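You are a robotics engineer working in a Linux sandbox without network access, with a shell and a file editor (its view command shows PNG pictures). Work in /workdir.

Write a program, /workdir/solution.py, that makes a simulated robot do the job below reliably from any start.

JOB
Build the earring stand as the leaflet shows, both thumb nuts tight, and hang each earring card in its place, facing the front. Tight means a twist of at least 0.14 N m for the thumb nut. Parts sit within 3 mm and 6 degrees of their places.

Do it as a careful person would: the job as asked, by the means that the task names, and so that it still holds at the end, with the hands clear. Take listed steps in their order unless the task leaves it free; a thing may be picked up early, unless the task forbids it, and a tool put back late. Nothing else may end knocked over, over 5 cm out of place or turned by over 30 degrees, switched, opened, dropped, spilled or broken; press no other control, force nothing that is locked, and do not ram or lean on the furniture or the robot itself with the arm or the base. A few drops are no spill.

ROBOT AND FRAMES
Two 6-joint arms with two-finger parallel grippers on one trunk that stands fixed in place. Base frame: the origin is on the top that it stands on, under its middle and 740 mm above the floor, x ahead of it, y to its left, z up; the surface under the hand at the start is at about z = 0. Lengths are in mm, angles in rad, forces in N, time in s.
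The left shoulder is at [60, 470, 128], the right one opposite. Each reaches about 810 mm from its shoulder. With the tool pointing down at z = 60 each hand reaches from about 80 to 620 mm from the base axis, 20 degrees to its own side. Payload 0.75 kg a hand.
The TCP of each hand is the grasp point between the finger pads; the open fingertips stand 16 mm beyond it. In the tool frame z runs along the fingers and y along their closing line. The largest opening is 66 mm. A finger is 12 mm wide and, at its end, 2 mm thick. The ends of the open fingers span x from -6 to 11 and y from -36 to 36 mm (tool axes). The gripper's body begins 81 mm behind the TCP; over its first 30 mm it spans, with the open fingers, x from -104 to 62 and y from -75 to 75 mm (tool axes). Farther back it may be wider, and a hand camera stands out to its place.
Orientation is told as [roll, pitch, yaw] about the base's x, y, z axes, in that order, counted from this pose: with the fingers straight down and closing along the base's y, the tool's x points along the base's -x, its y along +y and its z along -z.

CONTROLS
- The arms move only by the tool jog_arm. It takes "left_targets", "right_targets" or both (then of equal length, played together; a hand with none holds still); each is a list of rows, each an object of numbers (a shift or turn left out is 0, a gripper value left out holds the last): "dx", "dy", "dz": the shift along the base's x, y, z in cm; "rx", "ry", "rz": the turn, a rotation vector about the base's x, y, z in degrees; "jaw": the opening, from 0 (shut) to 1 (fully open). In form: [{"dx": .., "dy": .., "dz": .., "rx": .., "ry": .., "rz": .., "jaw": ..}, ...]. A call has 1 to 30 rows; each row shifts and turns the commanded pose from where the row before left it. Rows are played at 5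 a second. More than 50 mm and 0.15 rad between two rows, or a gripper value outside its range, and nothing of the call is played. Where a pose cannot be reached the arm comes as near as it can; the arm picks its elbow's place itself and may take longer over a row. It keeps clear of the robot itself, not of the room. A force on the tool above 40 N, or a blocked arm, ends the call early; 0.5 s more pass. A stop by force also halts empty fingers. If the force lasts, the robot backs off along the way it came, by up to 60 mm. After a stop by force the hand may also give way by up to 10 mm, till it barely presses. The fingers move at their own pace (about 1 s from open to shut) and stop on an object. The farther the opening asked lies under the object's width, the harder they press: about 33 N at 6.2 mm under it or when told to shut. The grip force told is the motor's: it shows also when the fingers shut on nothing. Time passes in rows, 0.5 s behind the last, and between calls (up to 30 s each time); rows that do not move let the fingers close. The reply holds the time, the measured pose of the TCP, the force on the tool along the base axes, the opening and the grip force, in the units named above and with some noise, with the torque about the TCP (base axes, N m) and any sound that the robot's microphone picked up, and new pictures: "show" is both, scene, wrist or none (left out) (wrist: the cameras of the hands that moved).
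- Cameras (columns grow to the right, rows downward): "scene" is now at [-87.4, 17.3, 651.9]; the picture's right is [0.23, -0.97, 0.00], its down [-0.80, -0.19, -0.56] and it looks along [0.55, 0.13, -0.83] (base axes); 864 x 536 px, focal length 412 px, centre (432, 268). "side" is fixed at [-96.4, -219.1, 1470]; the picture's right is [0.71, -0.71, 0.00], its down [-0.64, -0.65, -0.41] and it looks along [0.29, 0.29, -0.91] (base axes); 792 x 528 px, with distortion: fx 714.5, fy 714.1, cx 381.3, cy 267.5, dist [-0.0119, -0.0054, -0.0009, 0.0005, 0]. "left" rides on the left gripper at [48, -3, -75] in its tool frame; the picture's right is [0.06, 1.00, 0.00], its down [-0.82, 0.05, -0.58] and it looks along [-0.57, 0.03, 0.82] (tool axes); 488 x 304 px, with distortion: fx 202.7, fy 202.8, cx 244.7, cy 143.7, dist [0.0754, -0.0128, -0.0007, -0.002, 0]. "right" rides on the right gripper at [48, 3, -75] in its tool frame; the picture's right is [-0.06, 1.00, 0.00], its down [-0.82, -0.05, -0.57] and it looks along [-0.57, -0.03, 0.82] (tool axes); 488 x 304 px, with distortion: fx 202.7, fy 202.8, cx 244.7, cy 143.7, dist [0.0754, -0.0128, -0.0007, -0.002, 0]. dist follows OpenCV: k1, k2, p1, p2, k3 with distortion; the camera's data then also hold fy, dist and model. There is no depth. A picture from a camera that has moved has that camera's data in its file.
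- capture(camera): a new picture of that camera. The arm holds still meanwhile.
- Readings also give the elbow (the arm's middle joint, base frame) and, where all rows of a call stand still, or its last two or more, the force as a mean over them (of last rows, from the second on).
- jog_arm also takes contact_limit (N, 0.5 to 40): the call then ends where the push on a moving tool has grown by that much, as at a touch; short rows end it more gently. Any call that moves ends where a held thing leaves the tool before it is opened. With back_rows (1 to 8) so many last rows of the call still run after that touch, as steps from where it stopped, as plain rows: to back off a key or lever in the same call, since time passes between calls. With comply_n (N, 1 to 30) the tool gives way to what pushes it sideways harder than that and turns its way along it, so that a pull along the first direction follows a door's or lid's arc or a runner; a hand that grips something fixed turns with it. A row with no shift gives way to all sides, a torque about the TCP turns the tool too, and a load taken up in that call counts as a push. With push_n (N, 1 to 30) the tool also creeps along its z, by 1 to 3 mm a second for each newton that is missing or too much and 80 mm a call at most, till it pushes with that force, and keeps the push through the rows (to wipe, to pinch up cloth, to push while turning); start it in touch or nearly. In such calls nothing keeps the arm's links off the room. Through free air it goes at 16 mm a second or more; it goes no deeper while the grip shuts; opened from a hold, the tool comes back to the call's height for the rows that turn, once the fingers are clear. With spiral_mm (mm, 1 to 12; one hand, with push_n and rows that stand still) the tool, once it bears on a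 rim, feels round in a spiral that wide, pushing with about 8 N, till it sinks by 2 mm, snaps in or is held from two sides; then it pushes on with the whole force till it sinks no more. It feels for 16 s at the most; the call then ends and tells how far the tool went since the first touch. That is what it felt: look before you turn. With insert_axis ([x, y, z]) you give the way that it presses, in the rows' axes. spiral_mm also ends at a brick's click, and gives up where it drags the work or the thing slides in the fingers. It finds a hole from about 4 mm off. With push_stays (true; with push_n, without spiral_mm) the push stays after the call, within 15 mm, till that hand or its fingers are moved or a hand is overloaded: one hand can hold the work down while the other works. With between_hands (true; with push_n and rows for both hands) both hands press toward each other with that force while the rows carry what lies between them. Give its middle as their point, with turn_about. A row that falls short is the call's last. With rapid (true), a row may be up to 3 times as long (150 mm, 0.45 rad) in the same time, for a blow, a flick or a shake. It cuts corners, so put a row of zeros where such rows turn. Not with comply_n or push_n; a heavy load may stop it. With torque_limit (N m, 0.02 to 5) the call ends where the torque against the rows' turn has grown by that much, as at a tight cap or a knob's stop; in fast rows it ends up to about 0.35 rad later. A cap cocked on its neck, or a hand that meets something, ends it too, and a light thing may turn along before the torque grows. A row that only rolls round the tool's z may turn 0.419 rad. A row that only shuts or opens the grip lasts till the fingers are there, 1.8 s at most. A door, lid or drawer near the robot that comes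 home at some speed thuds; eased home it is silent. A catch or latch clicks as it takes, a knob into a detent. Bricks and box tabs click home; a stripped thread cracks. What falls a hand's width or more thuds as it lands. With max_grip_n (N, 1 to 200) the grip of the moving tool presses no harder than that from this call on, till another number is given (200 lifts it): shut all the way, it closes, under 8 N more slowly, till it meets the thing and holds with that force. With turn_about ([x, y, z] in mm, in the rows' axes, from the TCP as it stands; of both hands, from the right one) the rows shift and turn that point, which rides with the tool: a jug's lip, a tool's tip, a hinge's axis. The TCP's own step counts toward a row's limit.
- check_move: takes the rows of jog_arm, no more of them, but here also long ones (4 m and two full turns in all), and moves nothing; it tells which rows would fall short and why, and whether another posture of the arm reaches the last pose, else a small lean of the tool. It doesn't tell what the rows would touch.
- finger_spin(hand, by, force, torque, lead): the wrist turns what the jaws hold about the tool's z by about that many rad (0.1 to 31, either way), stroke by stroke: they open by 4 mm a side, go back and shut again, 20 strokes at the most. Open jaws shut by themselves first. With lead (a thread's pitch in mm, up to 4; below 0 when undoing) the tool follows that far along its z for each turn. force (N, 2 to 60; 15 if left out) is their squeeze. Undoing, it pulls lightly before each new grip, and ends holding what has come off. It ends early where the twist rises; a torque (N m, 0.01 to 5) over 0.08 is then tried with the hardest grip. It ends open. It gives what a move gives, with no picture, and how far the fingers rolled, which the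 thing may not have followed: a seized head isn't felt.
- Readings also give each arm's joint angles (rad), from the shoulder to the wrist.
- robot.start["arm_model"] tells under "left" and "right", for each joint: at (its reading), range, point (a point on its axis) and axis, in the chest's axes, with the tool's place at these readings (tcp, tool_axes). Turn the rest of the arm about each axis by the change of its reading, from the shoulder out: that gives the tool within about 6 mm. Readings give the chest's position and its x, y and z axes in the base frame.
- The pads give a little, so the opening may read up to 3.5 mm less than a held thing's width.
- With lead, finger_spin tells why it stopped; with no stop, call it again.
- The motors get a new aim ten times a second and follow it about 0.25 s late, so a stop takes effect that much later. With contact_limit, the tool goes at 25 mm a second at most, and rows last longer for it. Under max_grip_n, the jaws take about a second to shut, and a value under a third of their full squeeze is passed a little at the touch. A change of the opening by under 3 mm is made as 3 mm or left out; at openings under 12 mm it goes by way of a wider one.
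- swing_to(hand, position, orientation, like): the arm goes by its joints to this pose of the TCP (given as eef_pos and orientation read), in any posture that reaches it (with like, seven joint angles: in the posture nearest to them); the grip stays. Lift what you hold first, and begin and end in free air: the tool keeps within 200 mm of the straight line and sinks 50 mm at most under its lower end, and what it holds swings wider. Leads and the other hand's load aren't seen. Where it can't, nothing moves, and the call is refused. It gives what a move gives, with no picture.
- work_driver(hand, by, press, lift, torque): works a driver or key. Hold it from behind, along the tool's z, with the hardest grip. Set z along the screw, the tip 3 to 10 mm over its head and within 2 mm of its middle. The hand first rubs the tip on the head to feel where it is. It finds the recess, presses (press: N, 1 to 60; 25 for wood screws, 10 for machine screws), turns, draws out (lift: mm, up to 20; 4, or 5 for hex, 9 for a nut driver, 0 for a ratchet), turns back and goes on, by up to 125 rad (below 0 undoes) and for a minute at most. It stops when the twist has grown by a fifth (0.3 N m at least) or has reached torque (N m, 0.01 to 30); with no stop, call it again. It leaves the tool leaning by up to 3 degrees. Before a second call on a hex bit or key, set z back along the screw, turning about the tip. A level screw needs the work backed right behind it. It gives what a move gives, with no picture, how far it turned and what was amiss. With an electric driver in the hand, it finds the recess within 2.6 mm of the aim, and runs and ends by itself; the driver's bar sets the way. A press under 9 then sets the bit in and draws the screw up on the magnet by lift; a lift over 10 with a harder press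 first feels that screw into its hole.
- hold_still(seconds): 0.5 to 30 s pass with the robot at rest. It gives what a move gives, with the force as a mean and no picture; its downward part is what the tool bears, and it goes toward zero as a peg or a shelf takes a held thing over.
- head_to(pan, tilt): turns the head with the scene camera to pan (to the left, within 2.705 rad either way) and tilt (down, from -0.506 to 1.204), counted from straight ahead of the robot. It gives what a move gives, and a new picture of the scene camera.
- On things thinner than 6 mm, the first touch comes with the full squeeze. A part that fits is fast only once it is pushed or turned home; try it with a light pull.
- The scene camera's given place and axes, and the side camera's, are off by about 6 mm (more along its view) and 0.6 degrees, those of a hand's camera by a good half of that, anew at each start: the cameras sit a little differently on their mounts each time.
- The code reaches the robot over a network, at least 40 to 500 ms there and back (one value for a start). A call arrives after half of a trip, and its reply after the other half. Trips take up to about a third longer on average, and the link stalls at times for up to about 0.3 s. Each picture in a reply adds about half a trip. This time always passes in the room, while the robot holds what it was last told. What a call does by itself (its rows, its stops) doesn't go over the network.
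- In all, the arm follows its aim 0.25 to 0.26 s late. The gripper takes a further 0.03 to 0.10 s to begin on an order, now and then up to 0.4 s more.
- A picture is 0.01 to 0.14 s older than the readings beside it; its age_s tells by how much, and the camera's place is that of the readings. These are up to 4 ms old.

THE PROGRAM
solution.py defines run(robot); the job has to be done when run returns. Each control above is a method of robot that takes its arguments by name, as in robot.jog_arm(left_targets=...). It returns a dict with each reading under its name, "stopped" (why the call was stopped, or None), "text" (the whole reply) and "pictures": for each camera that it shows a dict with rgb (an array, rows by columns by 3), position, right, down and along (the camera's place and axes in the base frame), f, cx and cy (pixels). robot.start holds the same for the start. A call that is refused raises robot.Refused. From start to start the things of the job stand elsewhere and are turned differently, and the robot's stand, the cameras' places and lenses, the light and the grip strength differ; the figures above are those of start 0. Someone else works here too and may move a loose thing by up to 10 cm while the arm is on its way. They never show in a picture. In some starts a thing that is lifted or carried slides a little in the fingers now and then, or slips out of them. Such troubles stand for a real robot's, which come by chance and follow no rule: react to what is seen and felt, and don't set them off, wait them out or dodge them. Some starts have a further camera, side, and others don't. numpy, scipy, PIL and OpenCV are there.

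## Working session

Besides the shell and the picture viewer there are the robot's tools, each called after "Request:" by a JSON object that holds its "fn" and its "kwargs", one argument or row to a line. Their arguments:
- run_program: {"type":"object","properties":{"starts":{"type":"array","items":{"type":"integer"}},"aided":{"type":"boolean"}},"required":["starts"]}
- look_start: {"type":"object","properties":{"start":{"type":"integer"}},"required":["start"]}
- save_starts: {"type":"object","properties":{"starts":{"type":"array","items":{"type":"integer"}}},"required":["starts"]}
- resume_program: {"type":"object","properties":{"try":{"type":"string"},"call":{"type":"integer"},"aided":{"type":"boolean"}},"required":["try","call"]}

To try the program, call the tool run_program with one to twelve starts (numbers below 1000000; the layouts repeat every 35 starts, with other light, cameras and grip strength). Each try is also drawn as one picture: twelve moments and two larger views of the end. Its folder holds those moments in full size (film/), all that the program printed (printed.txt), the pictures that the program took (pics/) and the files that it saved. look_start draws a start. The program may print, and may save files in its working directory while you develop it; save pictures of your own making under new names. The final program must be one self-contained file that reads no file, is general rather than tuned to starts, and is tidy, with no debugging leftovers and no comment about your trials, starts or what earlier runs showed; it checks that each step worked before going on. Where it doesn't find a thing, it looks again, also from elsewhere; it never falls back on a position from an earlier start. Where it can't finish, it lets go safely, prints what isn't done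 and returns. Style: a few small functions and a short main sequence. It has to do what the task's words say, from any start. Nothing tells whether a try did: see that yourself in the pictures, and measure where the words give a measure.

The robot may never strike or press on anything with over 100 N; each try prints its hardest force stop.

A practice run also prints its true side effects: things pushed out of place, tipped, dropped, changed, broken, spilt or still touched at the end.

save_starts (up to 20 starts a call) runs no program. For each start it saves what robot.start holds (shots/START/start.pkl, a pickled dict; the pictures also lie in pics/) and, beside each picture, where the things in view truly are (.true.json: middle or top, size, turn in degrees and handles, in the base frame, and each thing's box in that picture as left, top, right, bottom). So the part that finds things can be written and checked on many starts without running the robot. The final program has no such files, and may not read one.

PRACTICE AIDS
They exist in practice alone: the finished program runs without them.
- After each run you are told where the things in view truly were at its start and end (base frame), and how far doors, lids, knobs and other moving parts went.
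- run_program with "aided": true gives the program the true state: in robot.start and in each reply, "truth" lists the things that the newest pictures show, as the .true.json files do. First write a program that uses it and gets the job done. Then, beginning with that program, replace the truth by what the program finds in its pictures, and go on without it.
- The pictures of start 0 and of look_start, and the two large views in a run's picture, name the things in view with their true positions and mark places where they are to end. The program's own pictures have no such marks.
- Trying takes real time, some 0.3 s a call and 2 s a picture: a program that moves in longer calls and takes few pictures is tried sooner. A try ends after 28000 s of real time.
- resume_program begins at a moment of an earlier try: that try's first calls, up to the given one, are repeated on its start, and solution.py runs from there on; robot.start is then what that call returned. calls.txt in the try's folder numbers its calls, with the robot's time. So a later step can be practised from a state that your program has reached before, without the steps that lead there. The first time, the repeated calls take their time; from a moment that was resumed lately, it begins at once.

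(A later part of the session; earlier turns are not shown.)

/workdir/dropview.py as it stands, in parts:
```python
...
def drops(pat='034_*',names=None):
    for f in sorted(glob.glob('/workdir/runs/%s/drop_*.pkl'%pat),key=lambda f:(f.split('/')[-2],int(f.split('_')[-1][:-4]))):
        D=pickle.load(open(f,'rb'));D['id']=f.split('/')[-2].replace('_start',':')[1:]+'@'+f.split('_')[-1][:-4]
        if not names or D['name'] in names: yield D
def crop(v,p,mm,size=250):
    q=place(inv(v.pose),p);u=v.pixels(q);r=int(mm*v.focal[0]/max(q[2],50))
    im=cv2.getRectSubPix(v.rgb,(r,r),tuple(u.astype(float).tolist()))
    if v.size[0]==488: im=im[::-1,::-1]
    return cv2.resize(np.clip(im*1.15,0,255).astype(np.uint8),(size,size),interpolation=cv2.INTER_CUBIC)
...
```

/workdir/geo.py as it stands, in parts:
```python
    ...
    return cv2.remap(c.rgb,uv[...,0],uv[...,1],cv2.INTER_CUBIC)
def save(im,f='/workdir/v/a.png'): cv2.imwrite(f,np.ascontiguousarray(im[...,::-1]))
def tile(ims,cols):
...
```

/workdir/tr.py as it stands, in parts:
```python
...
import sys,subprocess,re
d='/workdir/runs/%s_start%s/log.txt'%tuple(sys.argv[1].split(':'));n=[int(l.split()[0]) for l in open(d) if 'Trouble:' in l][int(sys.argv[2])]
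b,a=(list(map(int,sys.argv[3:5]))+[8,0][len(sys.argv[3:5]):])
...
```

Request:
{"fn": "run_program", "kwargs": {
  "starts": [69,70,71,72,73,74,75,76,77,78,79,80]
}}

```text
start 69: the program ran to its end; ended at 1324 s after 619 calls; force stops 0; side effects: none; picture: runs/047_start69/film.png
truly, at the start (base frame, mm): earring stand base middle [197.0, 148.0, 18.0], turned 83.0 degrees; stepped side middle [416.0, 504.0, 84.0], turned -89.0 degrees; stepped side middle [417.0, 464.0, 84.0], turned -89.0 degrees; card rail middle [412.0, 350.0, 32.0], turned 1.0 degrees; card rail middle [411.0, 376.0, 32.0], turned 1.0 degrees; card rail middle [411.0, 402.0, 32.0], turned 1.0 degrees; stall sign middle [410.0, 428.0, 45.0], turned 1.0 degrees; earring card middle [430.0, 12.0, 31.0], turned -89.0 degrees; earring card middle [373.0, 67.0, 31.0], turned -89.0 degrees; earring card middle [487.0, -43.0, 31.0], turned -89.0 degrees; earring card middle [375.0, -45.0, 31.0], turned -89.0 degrees; earring card middle [429.0, 68.0, 31.0], turned -89.0 degrees; earring card middle [486.0, 13.0, 31.0], turned -89.0 degrees; earring card middle [431.0, -44.0, 31.0], turned -89.0 degrees; earring card middle [374.0, 11.0, 31.0], turned -89.0 degrees; earring card middle [485.0, 69.0, 31.0], turned -89.0 degrees
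truly, at the end (base frame, mm): earring stand base middle [190.0, 166.0, 18.0], turned 87.0 degrees; stepped side middle [184.0, 82.0, 84.0], turned 87.0 degrees; stepped side middle [192.0, 251.0, 84.0], turned 88.0 degrees; card rail middle [214.0, 166.0, 74.0], turned -93.0 degrees; card rail middle [176.0, 167.0, 102.0], turned -93.0 degrees; card rail middle [138.0, 169.0, 130.0], turned -93.0 degrees; stall sign middle [112.0, 170.0, 171.0], turned -93.0 degrees; earring card middle [212.0, 112.0, 61.0], turned 87.0 degrees; earring card middle [136.0, 118.0, 117.0], turned 87.0 degrees; earring card middle [217.0, 217.0, 61.0], turned 87.0 degrees; earring card middle [174.0, 114.0, 89.0], turned 87.0 degrees; earring card middle [177.0, 168.0, 89.0], turned 87.0 degrees; earring card middle [179.0, 219.0, 89.0], turned 87.0 degrees; earring card middle [141.0, 222.0, 117.0], turned 87.0 degrees; earring card middle [138.0, 170.0, 117.0], turned 87.0 degrees; earring card middle [215.0, 167.0, 61.0], turned 87.0 degrees

start 70: the program ran to its end; ended at 1400 s after 760 calls; force stops 0; side effects: none; picture: runs/047_start70/film.png
truly, at the start (base frame, mm): earring stand base middle [346.0, 212.0, 18.0], turned -90.0 degrees; stepped side middle [361.0, 518.0, 84.0], turned -87.0 degrees; stepped side middle [363.0, 478.0, 84.0], turned -87.0 degrees; card rail middle [360.0, 364.0, 32.0], turned 3.0 degrees; card rail middle [359.0, 390.0, 32.0], turned 3.0 degrees; card rail middle [358.0, 416.0, 32.0], turned 3.0 degrees; stall sign middle [357.0, 441.0, 45.0], turned 3.0 degrees; earring card middle [436.0, 3.0, 31.0], turned -93.0 degrees; earring card middle [383.0, 62.0, 31.0], turned -93.0 degrees; earring card middle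 [489.0, -56.0, 31.0], turned -93.0 degrees; earring card middle [378.0, -50.0, 31.0], turned -93.0 degrees; earring card middle [439.0, 59.0, 31.0], turned -93.0 degrees; earring card middle [492.0, 0.0, 31.0], turned -93.0 degrees; earring card middle [433.0, -53.0, 31.0], turned -93.0 degrees; earring card middle [380.0, 6.0, 31.0], turned -93.0 degrees; earring card middle [495.0, 56.0, 31.0], turned -93.0 degrees
truly, at the end (base frame, mm): earring stand base middle [344.0, 211.0, 18.0], turned -92.0 degrees; stepped side middle [350.0, 295.0, 84.0], turned -92.0 degrees; stepped side middle [342.0, 126.0, 84.0], turned -92.0 degrees; card rail middle [320.0, 212.0, 74.0], turned -93.0 degrees; card rail middle [358.0, 210.0, 102.0], turned -93.0 degrees; card rail middle [396.0, 209.0, 130.0], turned -93.0 degrees; stall sign middle [422.0, 208.0, 171.0], turned -93.0 degrees; earring card middle [322.0, 263.0, 61.0], turned -93.0 degrees; earring card middle [398.0, 260.0, 117.0], turned -93.0 degrees; earring card middle [317.0, 161.0, 61.0], turned -93.0 degrees; earring card middle [360.0, 263.0, 89.0], turned -93.0 degrees; earring card middle [358.0, 211.0, 89.0], turned -93.0 degrees; earring card middle [355.0, 158.0, 89.0], turned -93.0 degrees; earring card middle [393.0, 158.0, 117.0], turned -93.0 degrees; earring card middle [396.0, 209.0, 117.0], turned -93.0 degrees; earring card middle [319.0, 211.0, 61.0], turned -93.0 degrees

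start 71: the program ran to its end; ended at 1344 s after 757 calls; force stops 0; side effects: none; picture: runs/047_start71/film.png
truly, at the start (base frame, mm): earring stand base middle [415.0, 194.0, 18.0], turned -87.0 degrees; stepped side middle [405.0, 494.0, 84.0], turned -88.0 degrees; stepped side middle [406.0, 454.0, 84.0], turned -88.0 degrees; card rail middle [403.0, 340.0, 32.0], turned 2.0 degrees; card rail middle [402.0, 366.0, 32.0], turned 2.0 degrees; card rail middle [401.0, 392.0, 32.0], turned 2.0 degrees; stall sign middle [400.0, 418.0, 45.0], turned 2.0 degrees; earring card middle [418.0, -23.0, 31.0], turned -81.0 degrees; earring card middle [354.0, 23.0, 31.0], turned -81.0 degrees; earring card middle [482.0, -70.0, 31.0], turned -81.0 degrees; earring card middle [371.0, -87.0, 31.0], turned -81.0 degrees; earring card middle [409.0, 32.0, 31.0], turned -81.0 degrees; earring card middle [473.0, -15.0, 31.0], turned -81.0 degrees; earring card middle [426.0, -79.0, 31.0], turned -81.0 degrees; earring card middle [362.0, -32.0, 31.0], turned -81.0 degrees; earring card middle [465.0, 40.0, 31.0], turned -81.0 degrees
truly, at the end (base frame, mm): earring stand base middle [411.0, 189.0, 18.0], turned -86.0 degrees; stepped side middle [406.0, 274.0, 84.0], turned -86.0 degrees; stepped side middle [419.0, 105.0, 84.0], turned -85.0 degrees; card rail middle [387.0, 187.0, 74.0], turned 94.0 degrees; card rail middle [424.0, 190.0, 102.0], turned 94.0 degrees; card rail middle [462.0, 193.0, 130.0], turned -86.0 degrees; stall sign middle [488.0, 195.0, 171.0], turned -86.0 degrees; earring card middle [382.0, 238.0, 61.0], turned -86.0 degrees; earring card middle [458.0, 245.0, 117.0], turned -86.0 degrees; earring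 card middle [390.0, 135.0, 61.0], turned -86.0 degrees; earring card middle [420.0, 242.0, 89.0], turned -86.0 degrees; earring card middle [424.0, 190.0, 89.0], turned -86.0 degrees; earring card middle [428.0, 137.0, 89.0], turned -86.0 degrees; earring card middle [466.0, 140.0, 117.0], turned -86.0 degrees; earring card middle [462.0, 192.0, 117.0], turned -86.0 degrees; earring card middle [386.0, 186.0, 61.0], turned -86.0 degrees

start 72: the program ran to its end; ended at 1435 s after 715 calls; force stops 0; side effects: none; picture: runs/047_start72/film.png
truly, at the start (base frame, mm): earring stand base middle [225.0, 195.0, 18.0], turned -177.0 degrees; stepped side middle [381.0, 511.0, 84.0], turned -94.0 degrees; stepped side middle [379.0, 471.0, 84.0], turned -94.0 degrees; card rail middle [364.0, 358.0, 32.0], turned -4.0 degrees; card rail middle [365.0, 384.0, 32.0], turned -4.0 degrees; card rail middle [367.0, 410.0, 32.0], turned -4.0 degrees; stall sign middle [369.0, 435.0, 45.0], turned -4.0 degrees; earring card middle [436.0, 23.0, 31.0], turned -92.0 degrees; earring card middle [381.0, 80.0, 31.0], turned -92.0 degrees; earring card middle [490.0, -35.0, 31.0], turned -92.0 degrees; earring card middle [378.0, -32.0, 31.0], turned -92.0 degrees; earring card middle [437.0, 79.0, 31.0], turned -92.0 degrees; earring card middle [492.0, 21.0, 31.0], turned -92.0 degrees; earring card middle [434.0, -33.0, 31.0], turned -92.0 degrees; earring card middle [380.0, 24.0, 31.0], turned -92.0 degrees; earring card middle [493.0, 77.0, 31.0], turned -92.0 degrees
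truly, at the end (base frame, mm): earring stand base middle [221.0, 198.0, 18.0], turned -177.0 degrees; stepped side middle [306.0, 201.0, 84.0], turned -176.0 degrees; stepped side middle [136.0, 190.0, 84.0], turned -177.0 degrees; card rail middle [220.0, 222.0, 74.0], turned 4.0 degrees; card rail middle [222.0, 184.0, 102.0], turned 4.0 degrees; card rail middle [224.0, 146.0, 130.0], turned 4.0 degrees; stall sign middle [226.0, 120.0, 171.0], turned 3.0 degrees; earring card middle [271.0, 226.0, 61.0], turned -176.0 degrees; earring card middle [277.0, 150.0, 117.0], turned -176.0 degrees; earring card middle [166.0, 219.0, 61.0], turned -176.0 degrees; earring card middle [274.0, 188.0, 89.0], turned -176.0 degrees; earring card middle [220.0, 184.0, 89.0], turned -176.0 degrees; earring card middle [170.0, 181.0, 89.0], turned -176.0 degrees; earring card middle [171.0, 143.0, 117.0], turned -176.0 degrees; earring card middle [224.0, 146.0, 117.0], turned -176.0 degrees; earring card middle [218.0, 222.0, 61.0], turned -176.0 degrees
Trouble: the black card is not where it was
Trouble: the black card is not where it was

start 73: the program ran to its end; ended at 1398 s after 714 calls; force stops 0; side effects: none; picture: runs/047_start73/film.png
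truly, at the start (base frame, mm): earring stand base middle [398.0, 206.0, 18.0], turned -92.0 degrees; stepped side middle [365.0, 517.0, 84.0], turned -93.0 degrees; stepped side middle [364.0, 477.0, 84.0], turned -93.0 degrees; card rail middle [351.0, 364.0, 32.0], turned -3.0 degrees; card rail middle [352.0, 390.0, 32.0], turned -3.0 degrees; card rail middle [353.0, 416.0, 32.0], turned -3.0 degrees; stall sign middle [354.0, 442.0, 45.0], turned -3.0 degrees; earring card middle [410.0, -17.0, 31.0], turned -82.0 degrees; earring card middle [347.0, 31.0, 31.0], turned -82.0 degrees; earring card middle [473.0, -65.0, 31.0], turned -82.0 degrees; earring card middle [362.0, -80.0, 31.0], turned -82.0 degrees; earring card middle [402.0, 38.0, 31.0], turned -82.0 degrees; earring card middle [465.0, -10.0, 31.0], turned -82.0 degrees; earring card middle [417.0, -73.0, 31.0], turned -82.0 degrees; earring card middle [354.0, -24.0, 31.0], turned -82.0 degrees; earring card middle [458.0, 46.0, 31.0], turned -82.0 degrees
truly, at the end (base frame, mm): earring stand base middle [387.0, 213.0, 18.0], turned -93.0 degrees; stepped side middle [394.0, 298.0, 84.0], turned -93.0 degrees; stepped side middle [384.0, 128.0, 84.0], turned -93.0 degrees; card rail middle [363.0, 214.0, 74.0], turned -93.0 degrees; card rail middle [401.0, 212.0, 102.0], turned -93.0 degrees; card rail middle [439.0, 210.0, 130.0], turned -93.0 degrees; stall sign middle [465.0, 208.0, 171.0], turned -93.0 degrees; earring card middle [366.0, 266.0, 61.0], turned -93.0 degrees; earring card middle [442.0, 261.0, 117.0], turned -93.0 degrees; earring card middle [360.0, 163.0, 61.0], turned -93.0 degrees; earring card middle [404.0, 265.0, 89.0], turned -93.0 degrees; earring card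 middle [401.0, 211.0, 89.0], turned -93.0 degrees; earring card middle [398.0, 160.0, 89.0], turned -93.0 degrees; earring card middle [436.0, 157.0, 117.0], turned -93.0 degrees; earring card middle [439.0, 208.0, 117.0], turned -93.0 degrees; earring card middle [363.0, 214.0, 61.0], turned -93.0 degrees

start 74: the program ran to its end; ended at 1261 s after 654 calls; force stops 0; side effects: none; picture: runs/047_start74/film.png
truly, at the start (base frame, mm): earring stand base middle [404.0, 213.0, 18.0], turned -92.0 degrees; stepped side middle [361.0, 515.0, 84.0], turned -89.0 degrees; stepped side middle [361.0, 475.0, 84.0], turned -89.0 degrees; card rail middle [355.0, 361.0, 32.0], turned 1.0 degrees; card rail middle [355.0, 387.0, 32.0], turned 1.0 degrees; card rail middle [354.0, 413.0, 32.0], turned 1.0 degrees; stall sign middle [354.0, 439.0, 45.0], turned 1.0 degrees; earring card middle [435.0, -20.0, 31.0], turned -93.0 degrees; earring card middle [382.0, 39.0, 31.0], turned -93.0 degrees; earring card middle [489.0, -78.0, 31.0], turned -93.0 degrees; earring card middle [377.0, -73.0, 31.0], turned -93.0 degrees; earring card middle [438.0, 36.0, 31.0], turned -93.0 degrees; earring card middle [491.0, -22.0, 31.0], turned -93.0 degrees; earring card middle [433.0, -76.0, 31.0], turned -93.0 degrees; earring card middle [379.0, -17.0, 31.0], turned -93.0 degrees; earring card middle [494.0, 34.0, 31.0], turned -93.0 degrees
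truly, at the end (base frame, mm): earring stand base middle [397.0, 215.0, 18.0], turned -92.0 degrees; stepped side middle [401.0, 300.0, 84.0], turned -92.0 degrees; stepped side middle [396.0, 130.0, 84.0], turned -91.0 degrees; card rail middle [372.0, 216.0, 74.0], turned -92.0 degrees; card rail middle [411.0, 215.0, 102.0], turned -92.0 degrees; card rail middle [448.0, 214.0, 130.0], turned -91.0 degrees; stall sign middle [474.0, 214.0, 171.0], turned -92.0 degrees; earring card middle [373.0, 268.0, 61.0], turned -92.0 degrees; earring card middle [449.0, 266.0, 117.0], turned -91.0 degrees; earring card middle [370.0, 165.0, 61.0], turned -92.0 degrees; earring card middle [412.0, 268.0, 89.0], turned -92.0 degrees; earring card middle [410.0, 215.0, 89.0], turned -92.0 degrees; earring card middle [409.0, 162.0, 89.0], turned -92.0 degrees; earring card middle [447.0, 162.0, 117.0], turned -91.0 degrees; earring card middle [448.0, 214.0, 117.0], turned -91.0 degrees; earring card middle [372.0, 215.0, 61.0], turned -92.0 degrees

start 75: the program ran to its end; ended at 1364 s after 630 calls; force stops 0; side effects: none; picture: runs/047_start75/film.png
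truly, at the start (base frame, mm): earring stand base middle [319.0, 207.0, 18.0], turned -3.0 degrees; stepped side middle [367.0, 522.0, 84.0], turned -92.0 degrees; stepped side middle [366.0, 482.0, 84.0], turned -92.0 degrees; card rail middle [353.0, 369.0, 32.0], turned -2.0 degrees; card rail middle [354.0, 395.0, 32.0], turned -2.0 degrees; card rail middle [355.0, 421.0, 32.0], turned -2.0 degrees; stall sign middle [356.0, 446.0, 45.0], turned -2.0 degrees; earring card middle [418.0, -41.0, 31.0], turned -87.0 degrees; earring card middle [359.0, 12.0, 31.0], turned -87.0 degrees; earring card middle [476.0, -94.0, 31.0], turned -87.0 degrees; earring card middle [365.0, -100.0, 31.0], turned -87.0 degrees; earring card middle [415.0, 15.0, 31.0], turned -87.0 degrees; earring card middle [474.0, -38.0, 31.0], turned -87.0 degrees; earring card middle [420.0, -97.0, 31.0], turned -87.0 degrees; earring card middle [362.0, -44.0, 31.0], turned -87.0 degrees; earring card middle [471.0, 18.0, 31.0], turned -87.0 degrees
truly, at the end (base frame, mm): earring stand base middle [324.0, 207.0, 18.0], turned 0.0 degrees; stepped side middle [240.0, 209.0, 84.0], turned 0.0 degrees; stepped side middle [410.0, 209.0, 84.0], turned 0.0 degrees; card rail middle [325.0, 183.0, 74.0], turned -180.0 degrees; card rail middle [325.0, 221.0, 102.0], turned 0.0 degrees; card rail middle [325.0, 259.0, 130.0], turned 0.0 degrees; stall sign middle [325.0, 285.0, 171.0], turned 0.0 degrees; earring card middle [273.0, 183.0, 61.0], turned 0.0 degrees; earring card middle [273.0, 259.0, 117.0], turned 0.0 degrees; earring card middle [377.0, 183.0, 61.0], turned 0.0 degrees; earring card middle [272.0, 221.0, 89.0], turned 0.0 degrees; earring card middle [326.0, 221.0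, 89.0], turned 0.0 degrees; earring card middle [377.0, 221.0, 89.0], turned 0.0 degrees; earring card middle [377.0, 258.0, 117.0], turned 0.0 degrees; earring card middle [325.0, 259.0, 117.0], turned 0.0 degrees; earring card middle [325.0, 183.0, 61.0], turned 0.0 degrees

start 76: the program ran to its end; ended at 1329 s after 674 calls; force stops 0; side effects: none; picture: runs/047_start76/film.png
truly, at the start (base frame, mm): earring stand base middle [371.0, 186.0, 18.0], turned 4.0 degrees; stepped side middle [300.0, 486.0, 84.0], turned -99.0 degrees; stepped side middle [294.0, 447.0, 84.0], turned -99.0 degrees; card rail middle [268.0, 336.0, 32.0], turned -9.0 degrees; card rail middle [272.0, 361.0, 32.0], turned -9.0 degrees; card rail middle [276.0, 387.0, 32.0], turned -9.0 degrees; stall sign middle [280.0, 413.0, 45.0], turned -9.0 degrees; earring card middle [431.0, -12.0, 31.0], turned -92.0 degrees; earring card middle [377.0, 46.0, 31.0], turned -92.0 degrees; earring card middle [484.0, -71.0, 31.0], turned -92.0 degrees; earring card middle [372.0, -66.0, 31.0], turned -92.0 degrees; earring card middle [433.0, 44.0, 31.0], turned -92.0 degrees; earring card middle [487.0, -15.0, 31.0], turned -92.0 degrees; earring card middle [428.0, -68.0, 31.0], turned -92.0 degrees; earring card middle [375.0, -10.0, 31.0], turned -92.0 degrees; earring card middle [489.0, 41.0, 31.0], turned -92.0 degrees
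truly, at the end (base frame, mm): earring stand base middle [358.0, 187.0, 18.0], turned 1.0 degrees; stepped side middle [274.0, 186.0, 84.0], turned 1.0 degrees; stepped side middle [443.0, 192.0, 84.0], turned 1.0 degrees; card rail middle [359.0, 163.0, 74.0], turned 2.0 degrees; card rail middle [358.0, 201.0, 102.0], turned 2.0 degrees; card rail middle [357.0, 239.0, 130.0], turned 2.0 degrees; stall sign middle [356.0, 265.0, 171.0], turned 2.0 degrees; earring card middle [307.0, 161.0, 61.0], turned 2.0 degrees; earring card middle [305.0, 237.0, 117.0], turned 2.0 degrees; earring card middle [410.0, 164.0, 61.0], turned 2.0 degrees; earring card middle [308.0, 199.0, 89.0], turned 2.0 degrees; earring card middle [357.0, 201.0, 89.0], turned 2.0 degrees; earring card middle [411.0, 202.0, 89.0], turned 2.0 degrees; earring card middle [408.0, 240.0, 117.0], turned 2.0 degrees; earring card middle [357.0, 238.0, 117.0], turned 2.0 degrees; earring card middle [358.0, 163.0, 61.0], turned 2.0 degrees
Trouble: the hand is blocked
Trouble: a move was cut short: out of reach

start 77: the program ran to its end; ended at 1466 s after 729 calls; force stops 0; side effects: none; picture: runs/047_start77/film.png
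truly, at the start (base frame, mm): earring stand base middle [386.0, 197.0, 18.0], turned -87.0 degrees; stepped side middle [389.0, 507.0, 84.0], turned -86.0 degrees; stepped side middle [391.0, 468.0, 84.0], turned -86.0 degrees; card rail middle [391.0, 353.0, 32.0], turned 4.0 degrees; card rail middle [389.0, 379.0, 32.0], turned 4.0 degrees; card rail middle [388.0, 405.0, 32.0], turned 4.0 degrees; stall sign middle [386.0, 431.0, 45.0], turned 4.0 degrees; earring card middle [432.0, -20.0, 31.0], turned -87.0 degrees; earring card middle [373.0, 33.0, 31.0], turned -87.0 degrees; earring card middle [491.0, -73.0, 31.0], turned -87.0 degrees; earring card middle [379.0, -79.0, 31.0], turned -87.0 degrees; earring card middle [429.0, 36.0, 31.0], turned -87.0 degrees; earring card middle [488.0, -17.0, 31.0], turned -87.0 degrees; earring card middle [435.0, -76.0, 31.0], turned -87.0 degrees; earring card middle [376.0, -23.0, 31.0], turned -87.0 degrees; earring card middle [485.0, 39.0, 31.0], turned -87.0 degrees
truly, at the end (base frame, mm): earring stand base middle [381.0, 193.0, 18.0], turned -87.0 degrees; stepped side middle [378.0, 278.0, 84.0], turned -87.0 degrees; stepped side middle [387.0, 108.0, 84.0], turned -86.0 degrees; card rail middle [357.0, 191.0, 74.0], turned 93.0 degrees; card rail middle [395.0, 194.0, 102.0], turned -87.0 degrees; card rail middle [432.0, 196.0, 130.0], turned -87.0 degrees; stall sign middle [459.0, 197.0, 171.0], turned -87.0 degrees; earring card middle [353.0, 244.0, 61.0], turned -87.0 degrees; earring card middle [429.0, 250.0, 117.0], turned -87.0 degrees; earring card middle [359.0, 139.0, 61.0], turned -87.0 degrees; earring card middle [391.0, 246.0, 89.0], turned -87.0 degrees; earring card middle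 [394.0, 193.0, 89.0], turned -87.0 degrees; earring card middle [397.0, 142.0, 89.0], turned -87.0 degrees; earring card middle [435.0, 143.0, 117.0], turned -87.0 degrees; earring card middle [432.0, 195.0, 117.0], turned -87.0 degrees; earring card middle [356.0, 191.0, 61.0], turned -87.0 degrees
Trouble: a nut is not where it was

start 78: the program ran to its end; ended at 1675 s after 709 calls; force stops 0; side effects: none; picture: runs/047_start78/film.png
truly, at the start (base frame, mm): earring stand base middle [341.0, 205.0, 18.0], turned -11.0 degrees; stepped side middle [423.0, 513.0, 84.0], turned -98.0 degrees; stepped side middle [418.0, 474.0, 84.0], turned -98.0 degrees; card rail middle [395.0, 362.0, 32.0], turned -8.0 degrees; card rail middle [398.0, 387.0, 32.0], turned -8.0 degrees; card rail middle [402.0, 413.0, 32.0], turned -8.0 degrees; stall sign middle [405.0, 439.0, 45.0], turned -8.0 degrees; earring card middle [414.0, -40.0, 31.0], turned -88.0 degrees; earring card middle [356.0, 14.0, 31.0], turned -88.0 degrees; earring card middle [472.0, -94.0, 31.0], turned -88.0 degrees; earring card middle [360.0, -98.0, 31.0], turned -88.0 degrees; earring card middle [412.0, 16.0, 31.0], turned -88.0 degrees; earring card middle [470.0, -38.0, 31.0], turned -88.0 degrees; earring card middle [416.0, -96.0, 31.0], turned -88.0 degrees; earring card middle [358.0, -42.0, 31.0], turned -88.0 degrees; earring card middle [468.0, 18.0, 31.0], turned -88.0 degrees
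truly, at the end (base frame, mm): earring stand base middle [342.0, 208.0, 18.0], turned -12.0 degrees; stepped side middle [260.0, 227.0, 84.0], turned -12.0 degrees; stepped side middle [426.0, 192.0, 84.0], turned -12.0 degrees; card rail middle [338.0, 184.0, 74.0], turned -12.0 degrees; card rail middle [346.0, 221.0, 102.0], turned -12.0 degrees; card rail middle [353.0, 258.0, 130.0], turned -12.0 degrees; stall sign middle [358.0, 284.0, 171.0], turned -12.0 degrees; earring card middle [201.0, -1.0, 31.0], turned -98.0 degrees; earring card middle [302.0, 269.0, 117.0], turned -12.0 degrees; earring card middle [248.0, -61.0, 31.0], turned -97.0 degrees; earring card middle [294.0, 231.0, 89.0], turned -12.0 degrees; earring card middle [345.0, 221.0, 89.0], turned -12.0 degrees; earring card middle [396.0, 207.0, 19.0], turned -10.0 degrees; earring card middle [406.0, 247.0, 117.0], turned -12.0 degrees; earring card middle [353.0, 258.0, 117.0], turned -12.0 degrees; earring card middle [264.0, 43.0, 31.0], turned -98.0 degrees
Trouble: a move was cut short: stopped in row 22 (left hand): the held thing left the tool; the commanded pose is now the measured one
Trouble: the teal lies where it cannot be gripped
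Trouble: the teal lies where it cannot be gripped
Trouble: the teal lies where it cannot be gripped
Trouble: the teal lies where it cannot be gripped
Trouble: the teal lies where it cannot be gripped
Not done: a teal card, straightening a row, checking a row, a pink card, a black card, a pink card, straightening a row, checking a row, putting the tray back, checking a row, checking a row, checking the sign, clearing the hands (the teal lies where it cannot be gripped)

start 79: the program ran to its end; ended at 1305 s after 710 calls; force stops 0; side effects: none; picture: runs/047_start79/film.png
truly, at the start (base frame, mm): earring stand base middle [375.0, 185.0, 18.0], turned -89.0 degrees; stepped side middle [416.0, 495.0, 84.0], turned -92.0 degrees; stepped side middle [415.0, 455.0, 84.0], turned -92.0 degrees; card rail middle [403.0, 342.0, 32.0], turned -2.0 degrees; card rail middle [404.0, 368.0, 32.0], turned -2.0 degrees; card rail middle [405.0, 394.0, 32.0], turned -2.0 degrees; stall sign middle [406.0, 420.0, 45.0], turned -2.0 degrees; earring card middle [434.0, -34.0, 31.0], turned -85.0 degrees; earring card middle [374.0, 18.0, 31.0], turned -85.0 degrees; earring card middle [494.0, -85.0, 31.0], turned -85.0 degrees; earring card middle [383.0, -94.0, 31.0], turned -85.0 degrees; earring card middle [429.0, 22.0, 31.0], turned -85.0 degrees; earring card middle [490.0, -29.0, 31.0], turned -85.0 degrees; earring card middle [439.0, -89.0, 31.0], turned -85.0 degrees; earring card middle [378.0, -38.0, 31.0], turned -85.0 degrees; earring card middle [485.0, 27.0, 31.0], turned -85.0 degrees
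truly, at the end (base frame, mm): earring stand base middle [374.0, 181.0, 18.0], turned -88.0 degrees; stepped side middle [372.0, 266.0, 84.0], turned -87.0 degrees; stepped side middle [380.0, 96.0, 84.0], turned -87.0 degrees; card rail middle [350.0, 180.0, 74.0], turned 93.0 degrees; card rail middle [388.0, 182.0, 102.0], turned -87.0 degrees; card rail middle [426.0, 183.0, 130.0], turned -87.0 degrees; stall sign middle [452.0, 184.0, 171.0], turned -87.0 degrees; earring card middle [347.0, 232.0, 61.0], turned -87.0 degrees; earring card middle [423.0, 235.0, 117.0], turned -87.0 degrees; earring card middle [352.0, 129.0, 61.0], turned -87.0 degrees; earring card middle [385.0, 233.0, 89.0], turned -87.0 degrees; earring card middle [387.0, 181.0, 89.0], turned -87.0 degrees; earring card middle [390.0, 129.0, 89.0], turned -87.0 degrees; earring card middle [428.0, 132.0, 117.0], turned -87.0 degrees; earring card middle [426.0, 183.0, 117.0], turned -87.0 degrees; earring card middle [350.0, 170.0, 61.0], turned -87.0 degrees
Trouble: the pink card is not where it was

start 80: the program ran to its end; ended at 1794 s after 859 calls; force stops 0; side effects: none; picture: runs/047_start80/film.png
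truly, at the start (base frame, mm): earring stand base middle [353.0, 189.0, 18.0], turned -169.0 degrees; stepped side middle [287.0, 510.0, 84.0], turned -83.0 degrees; stepped side middle [292.0, 470.0, 84.0], turned -83.0 degrees; card rail middle [299.0, 356.0, 32.0], turned 7.0 degrees; card rail middle [296.0, 382.0, 32.0], turned 7.0 degrees; card rail middle [292.0, 407.0, 32.0], turned 7.0 degrees; stall sign middle [289.0, 433.0, 45.0], turned 7.0 degrees; earring card middle [411.0, -39.0, 31.0], turned -96.0 degrees; earring card middle [361.0, 23.0, 31.0], turned -96.0 degrees; earring card middle [461.0, -100.0, 31.0], turned -96.0 degrees; earring card middle [350.0, -89.0, 31.0], turned -96.0 degrees; earring card middle [416.0, 17.0, 31.0], turned -96.0 degrees; earring card middle [467.0, -44.0, 31.0], turned -96.0 degrees; earring card middle [405.0, -94.0, 31.0], turned -96.0 degrees; earring card middle [355.0, -33.0, 31.0], turned -96.0 degrees; earring card middle [472.0, 12.0, 31.0], turned -96.0 degrees
truly, at the end (base frame, mm): earring stand base middle [348.0, 185.0, 18.0], turned -165.0 degrees; stepped side middle [430.0, 205.0, 84.0], turned -165.0 degrees; stepped side middle [265.0, 161.0, 84.0], turned -165.0 degrees; card rail middle [341.0, 208.0, 74.0], turned 15.0 degrees; card rail middle [351.0, 172.0, 102.0], turned 15.0 degrees; card rail middle [360.0, 135.0, 130.0], turned 15.0 degrees; stall sign middle [367.0, 109.0, 171.0], turned 15.0 degrees; earring card middle [391.0, 222.0, 61.0], turned -165.0 degrees; earring card middle [411.0, 149.0, 117.0], turned -165.0 degrees; earring card middle [292.0, 196.0, 61.0], turned -165.0 degrees; earring card middle [401.0, 185.0, 89.0], turned -165.0 degrees; earring card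 middle [351.0, 172.0, 89.0], turned -165.0 degrees; earring card middle [299.0, 158.0, 89.0], turned -165.0 degrees; earring card middle [309.0, 122.0, 117.0], turned -165.0 degrees; earring card middle [362.0, 135.0, 117.0], turned -165.0 degrees; earring card middle [341.0, 209.0, 61.0], turned -165.0 degrees
Trouble: a move was cut short: stopped in row 6 (left hand): the held thing left the tool; the commanded pose is now the measured one
Trouble: a move was cut short: stopped in row 12 (left hand): the held thing left the tool; the commanded pose is now the measured one
```

```bash
cd /workdir
ls runs/047_start79/ runs/047_start79/pics | tail -42 | grep -v json | tr '\n' ' '; tail -75 runs/047_start79/calls.txt | cut -c1-110 | grep -n capture | tr '\n' ';'; tail -3 runs/047_start79/calls.txt | cut -c1-300
```

```text
692_left.png 696_scene.png 698_left.png 700_left.png 702_left.png 704_left.png 714_left.png 719_left.png 721_left.png 728_left.png 735_left.png 737_left.png 742_left.png 747_left.png 752_left.png 754_left.png 760_left.png 762_left.png 764_left.png 766_left.png 768_left.png 5:640 1186.0 s capture;7:642 1189.6 s capture;9:644 1195.3 s capture;11:646 1200.0 s capture;21:656 1215.3 s capture;26:661 1222.7 s capture;28:663 1225.1 s capture;35:670 1235.8 s capture;41:676 1243.7 s capture;43:678 1246.5 s capture;48:683 1254.4 s capture;53:688 1262.4 s capture;58:693 1273.2 s capture;60:695 1277.2 s capture;66:701 1289.5 s capture;68:703 1293.8 s capture;70:705 1295.8 s capture;72:707 1298.2 s capture;74:709 1299.7 s capture;708 1299.6 s jog_arm
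709 1299.7 s capture
710 1304.9 s jog_arm
```

View /workdir/runs/047_start79/film.png

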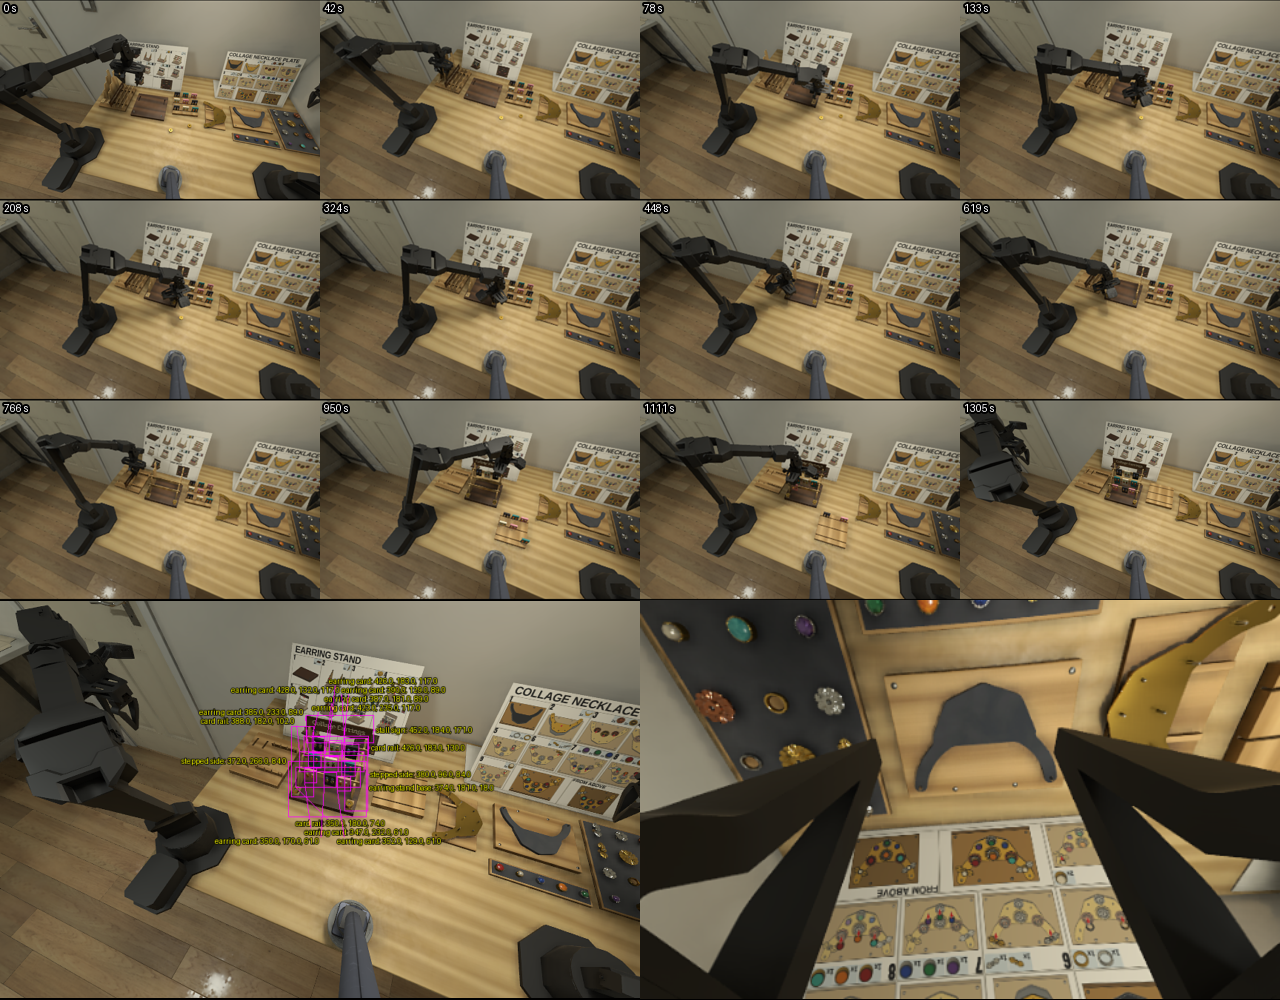

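```bash
cd /workdir && ls runs/047_start79/pics | grep png | tail -36 | tr '\n' ' '; cat > pv.py <<'E'
"pv.py RUN:START pics... [c= s= crop=] : raw pictures -> v/a.png"
import sys,glob,cv2,numpy as np
d=glob.glob('/workdir/runs/%s_start%s'%tuple((sys.argv[1]+':*').split(':')[:2]))[0];args=[a for a in sys.argv[2:] if '=' not in a];opt=dict(a.split('=') for a in sys.argv[2:] if '=' in a)
s=float(opt.get('s',1.3));c=int(opt.get('c',3));crop=eval(opt.get('crop','None'));ims=[]
for a in args:
    f=glob.glob(d+'/pics/%03d_*.png'%int(a))[0];im=cv2.imread(f)
    if 'scene' not in f: im=im[::-1,::-1]
    if crop: im=im[crop[1]:crop[3],crop[0]:crop[2]]
    im=cv2.resize(np.clip(im*float(opt.get('g',1.3)),0,255).astype(np.uint8),None,fx=s,fy=s,interpolation=cv2.INTER_CUBIC);cv2.putText(im,a,(3,20),0,.7,(0,0,255),2);ims.append(im)
h=max(i.shape[0] for i in ims);w=max(i.shape[1] for i in ims);ims=[np.pad(i,((0,h-i.shape[0]),(0,w-i.shape[1]),(0,0))) for i in ims];ims+=[0*ims[0]]*(-len(ims)%c)
cv2.imwrite('/workdir/v/a.png',np.vstack([np.hstack(ims[k:k+c]) for k in range(0,len(ims),c)]))
E
python3 pv.py 047:79 $(ls runs/047_start79/pics | grep left.png | tail -27 | head -21 | cut -c1-3 | tail -21 | awk 'NR%1==0' | tail -21) s=1 c=4 crop=60,20,430,270
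```

```text
623_left.png 625_left.png 630_left.png 635_left.png 640_left.png 642_left.png 652_left.png 657_left.png 659_left.png 666_left.png 673_left.png 675_left.png 682_left.png 687_left.png 689_left.png 692_left.png 696_scene.png 698_left.png 700_left.png 702_left.png 704_left.png 714_left.png 719_left.png 721_left.png 728_left.png 735_left.png 737_left.png 742_left.png 747_left.png 752_left.png 754_left.png 760_left.png 762_left.png 764_left.png 766_left.png 768_left.png 
```

View /workdir/v/a.png

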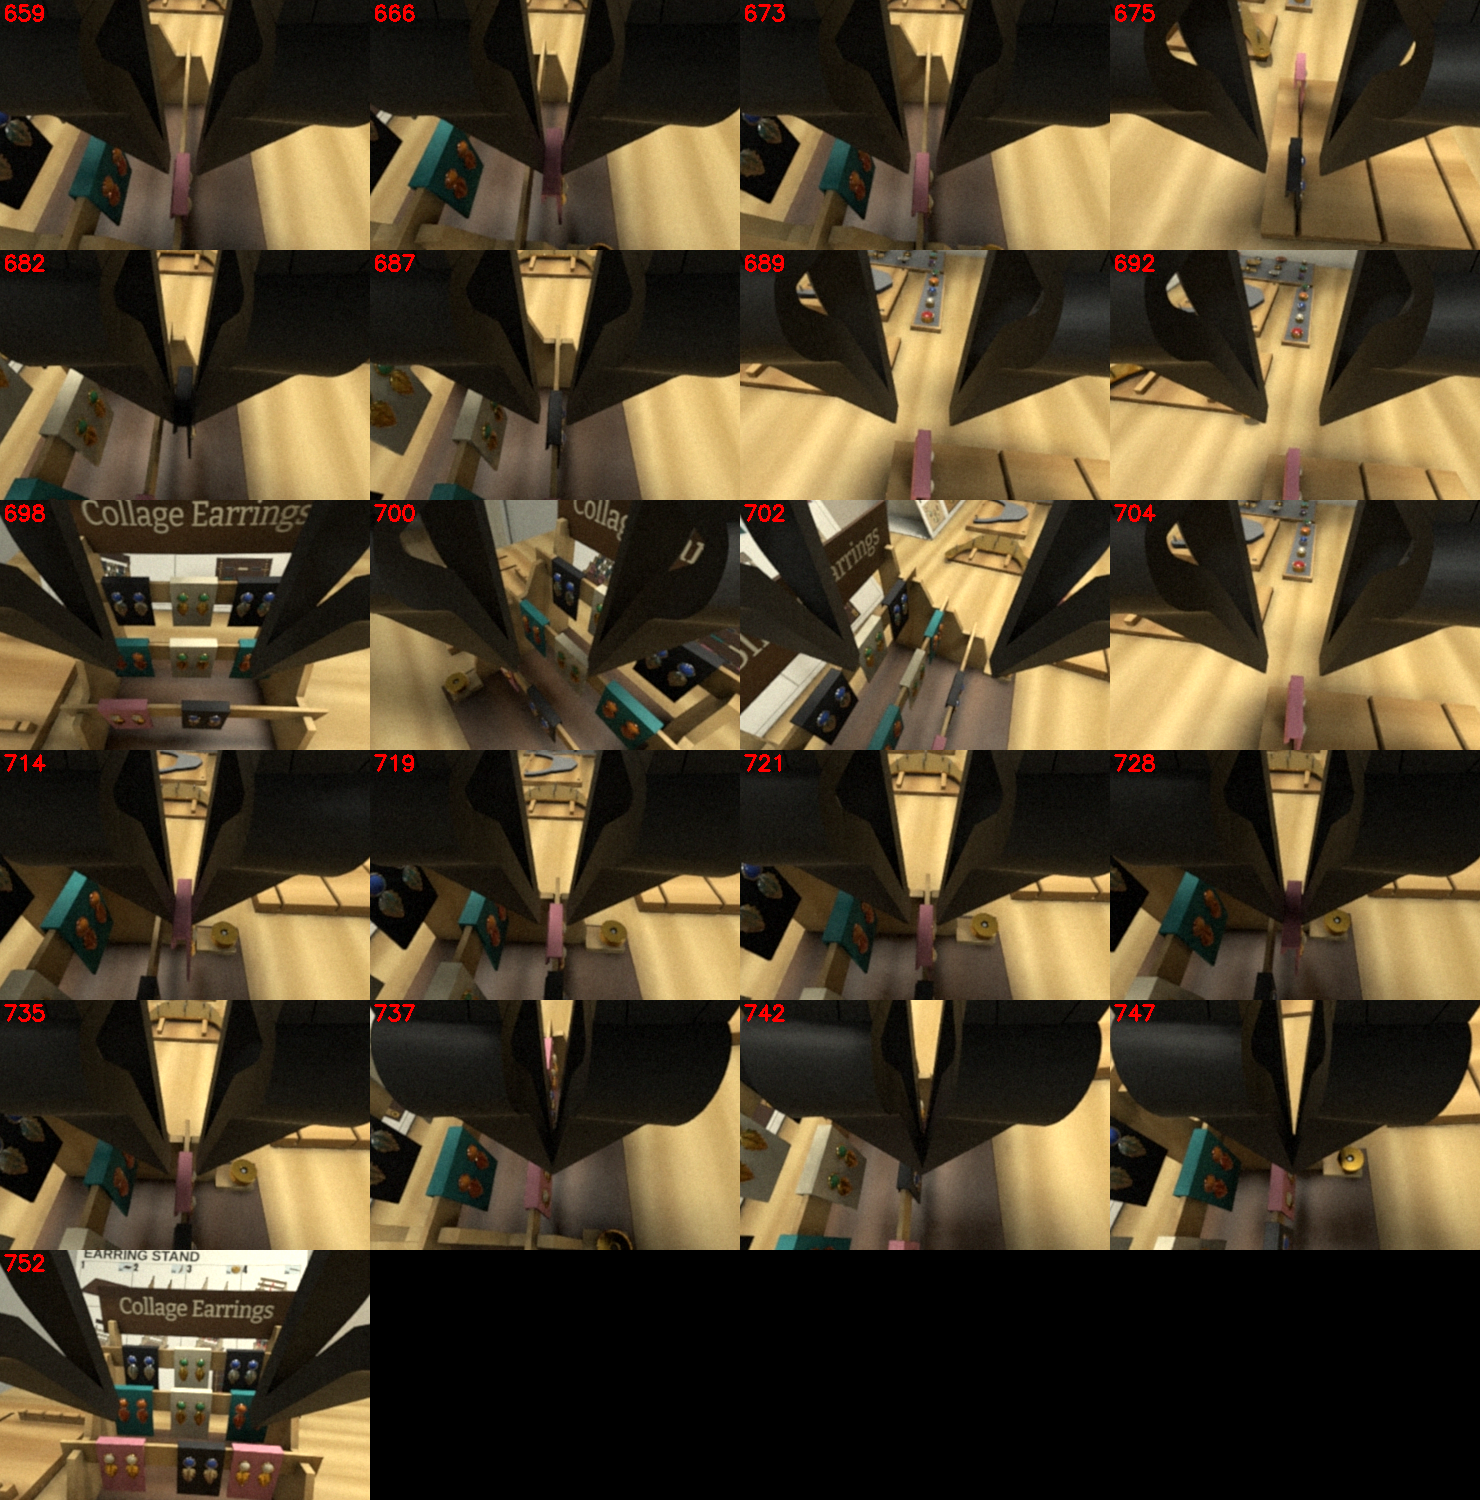

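```bash
cd /workdir && cat dev.py devrun.py; sed -n 120,175p devcell.py; ls runs | sed 's/_start.*//' | uniq -c | tail -12 | tr '\n' ' '; du -sh runs; df -h . | tail -1
```

```text
import glob,pickle,sys,os,time
for _f in sorted(glob.glob('/workdir/src/[a-z]_*.py')): exec(compile(open(_f).read(),_f,'exec'))
from geo import save,tile,grid,lgd,tool,Cam,rectify
def overlay(v,bodies,s=2,crop=None,fits=(),rot=True,gain=1.3):
    im=cv2.resize(np.clip(v.rgb*gain,0,255).astype(np.uint8),None,fx=s,fy=s,interpolation=cv2.INTER_CUBIC)
    d=v.draw(bodies)
    cols=[(0,255,255),(255,0,255),(255,255,255),(255,255,0)]
    for k,(sh,m) in enumerate(bodies):
        if not sh.edges: continue
        if sh.faces and tuple(sh.faces[0][2])==MASK:
            mk=cv2.resize((d[1][d[0]]==k).astype(np.uint8),None,fx=s,fy=s,interpolation=0); im[(mk>0)&(cv2.erode(mk,np.ones((3,3)))==0)]=(255,128,0); continue
        p,n,c=v.edge_points(sh,m,d,step=2.5 if s<4 else 1.5)
        for u in v.pixels(place(m,p)):
            x,y=np.rint((u+.5)*s-.5).astype(int)
            if 0<=x<im.shape[1] and 0<=y<im.shape[0]: im[y,x]=cols[k%4]
    for f in fits:
        if f.share>0:
            for u,q in zip(v.pixels(place(f.pose,f.points)),f.match):
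                if q<.25: cv2.circle(im,tuple(np.rint((u+.5)*s-.5).astype(int).tolist()),1,(255,0,0),-1)
    if rot and v.size[0]==488: im=im[::-1,::-1]
    if crop: im=im[crop[1]*s:crop[3]*s,crop[0]*s:crop[2]*s]
    return im
def locate(shape,points):
    e=np.array(shape.edges);a=e[:,0];d=e[:,1]-a
    t=np.clip(((points[:,None]-a)*d).sum(2)/np.maximum((d*d).sum(1),1e-9),0,1)
    k=norm(points[:,None]-a-t[...,None]*d,axis=2).argmin(1)
    return k,t[np.arange(len(k)),k][:,None]
def bundle(build,par,sig,items,iters=(3,2,2,1.5,1,1,.8,.8),psig=(5,2)):
    """items: list of [view,pose,others]; par dict; sig dict of free params"""
    par=dict(par);p0=dict(par);names=list(sig);n=len(names);g0=[it[1].copy() for it in items]
    for width in iters:
        sh=build(**par);E=np.array(sh.edges)
        dE=[(np.array(build(**{**par,k:par[k]+.01}).edges)-E)/.01 for k in names]
        H=np.zeros((n+6*len(items),)*2);b=np.zeros(len(H));info=[]
        for j,(v,m,oth) in enumerate(items):
            P,N,C=v.edge_points(sh,m,v.draw([(sh,m),*oth]),step=3)
            k,t=locate(sh,P);S=v.slopes(m,P,N)
            J=np.c_[np.array([((d[k,0]*(1-t)+d[k,1]*t)*S[:,:3]).sum(1) for d in dE]).T.reshape(len(P),n),S]
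            st,wh=v.edge_strength(v.pixels(place(m,P)),N,C,8)
            fit=st*np.exp(-.5*(wh/width)**2);kk=fit.argmax(1);rr=np.arange(len(P));w=fit[rr,kk]/(fit[rr,kk]+.2)*4
            idx=np.r_[:n,n+6*j:n+6*j+6];H[np.ix_(idx,idx)]+=J.T@(J*w[:,None]);b[idx]+=J.T@(w*wh[rr,kk])
            W=inv(spread(*psig));H[n+6*j:n+6*j+6,n+6*j:n+6*j+6]+=W;b[n+6*j:n+6*j+6]-=W@to_vec(inv(g0[j])@m)
            info.append((round(float(fit[rr,kk].mean()),2),round(float(np.sqrt((w*wh[rr,kk]**2).sum()/w.sum())),2)))
        for i,k in enumerate(names): H[i,i]+=1/sig[k]**2;b[i]-=(par[k]-p0[k])/sig[k]**2
        x=np.linalg.solve(H,b)
        for i,k in enumerate(names): par[k]+=x[i]
        for j,it in enumerate(items): it[1]=it[1]@from_vec(x[n+6*j:n+6*j+6])
    sd=np.sqrt(np.diag(inv(H)))
    print(' '.join('%s=%.2f(%.2f)'%(k,par[k],sd[i]) for i,k in enumerate(names)));print(info)
    return par
import pickle,sys,os,traceback
class Rec:
    "records every reply (without pixels) for offline replay"
    def __init__(s,rb,n=0):
        s.rb=rb;s.Refused=rb.Refused;s.start=rb.start;s.f=open('rec.pkl','wb');s.n=n;s.put('start',{},{**rb.start,'n0':n})
    def put(s,name,kw,r):
        import cv2
        s.last=r;r=dict(r);r['pictures']={c:{**p,'rgb':cv2.imencode('.png',p['rgb'])[1]} for c,p in r.get('pictures',{}).items()}
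        pickle.dump((name,kw,r),s.f);s.f.flush()
    def __getattr__(s,name):
        def call(**kw):
            r=getattr(s.rb,name)(**kw);s.n+=1;s.put(name,kw,r);return r
        return call
def load(d):
    import cv2
    out=[];f=open(d+'/rec.pkl','rb')
    while True:
        try: n,kw,r=pickle.load(f)
        except EOFError: return out
        for p in r['pictures'].values(): p['rgb']=cv2.imdecode(p['rgb'],1)
        r['call']=n;r['kw']=kw;out.append(r)
        if a[0]=='Trouble:': out.append('%d:%s'%(k,str(a[1]).replace('a move was cut short: stopped in row','')[:44]))
    dev.print=say;dev.d6=d6;dev.TRIES=TRIES;k=0
    c=None
    try:
        if start:
            c=restore(robot,*start);watch(c.robot);k=start[1]
        else: c=Cell(watch(Rec(robot)));survey(c)
        S=steps(c)
        for k in ks or range(k,min(until,len(S))):
            log(c.robot.n,'STEP',k,S[k][1].__name__);checkpoint(c,k,quiet=True)
            if before: before(c,k)
            attempt(c,*S[k][1:])
        out.append('DONE')
    except (Trouble,Failure) as e: out.append('FAILED %d@%d'%(k,c.robot.n))
    except Exception as e: log(traceback.format_exc());out.append('CRASH %d %r'%(k,e))
    try:
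        import judge
        out.append(judge.judge(c.robot.capture(camera='scene').get('truth') or []))
    except Exception as e: out.append(repr(e))
    print(out)
      3 036       4 037       7 038      12 039       4 040       1 041      12 042       1 043       1 044      12 045      12 046      12 047 9.1G	runs
/dev/vda        252G   11G   71G  14% /
```

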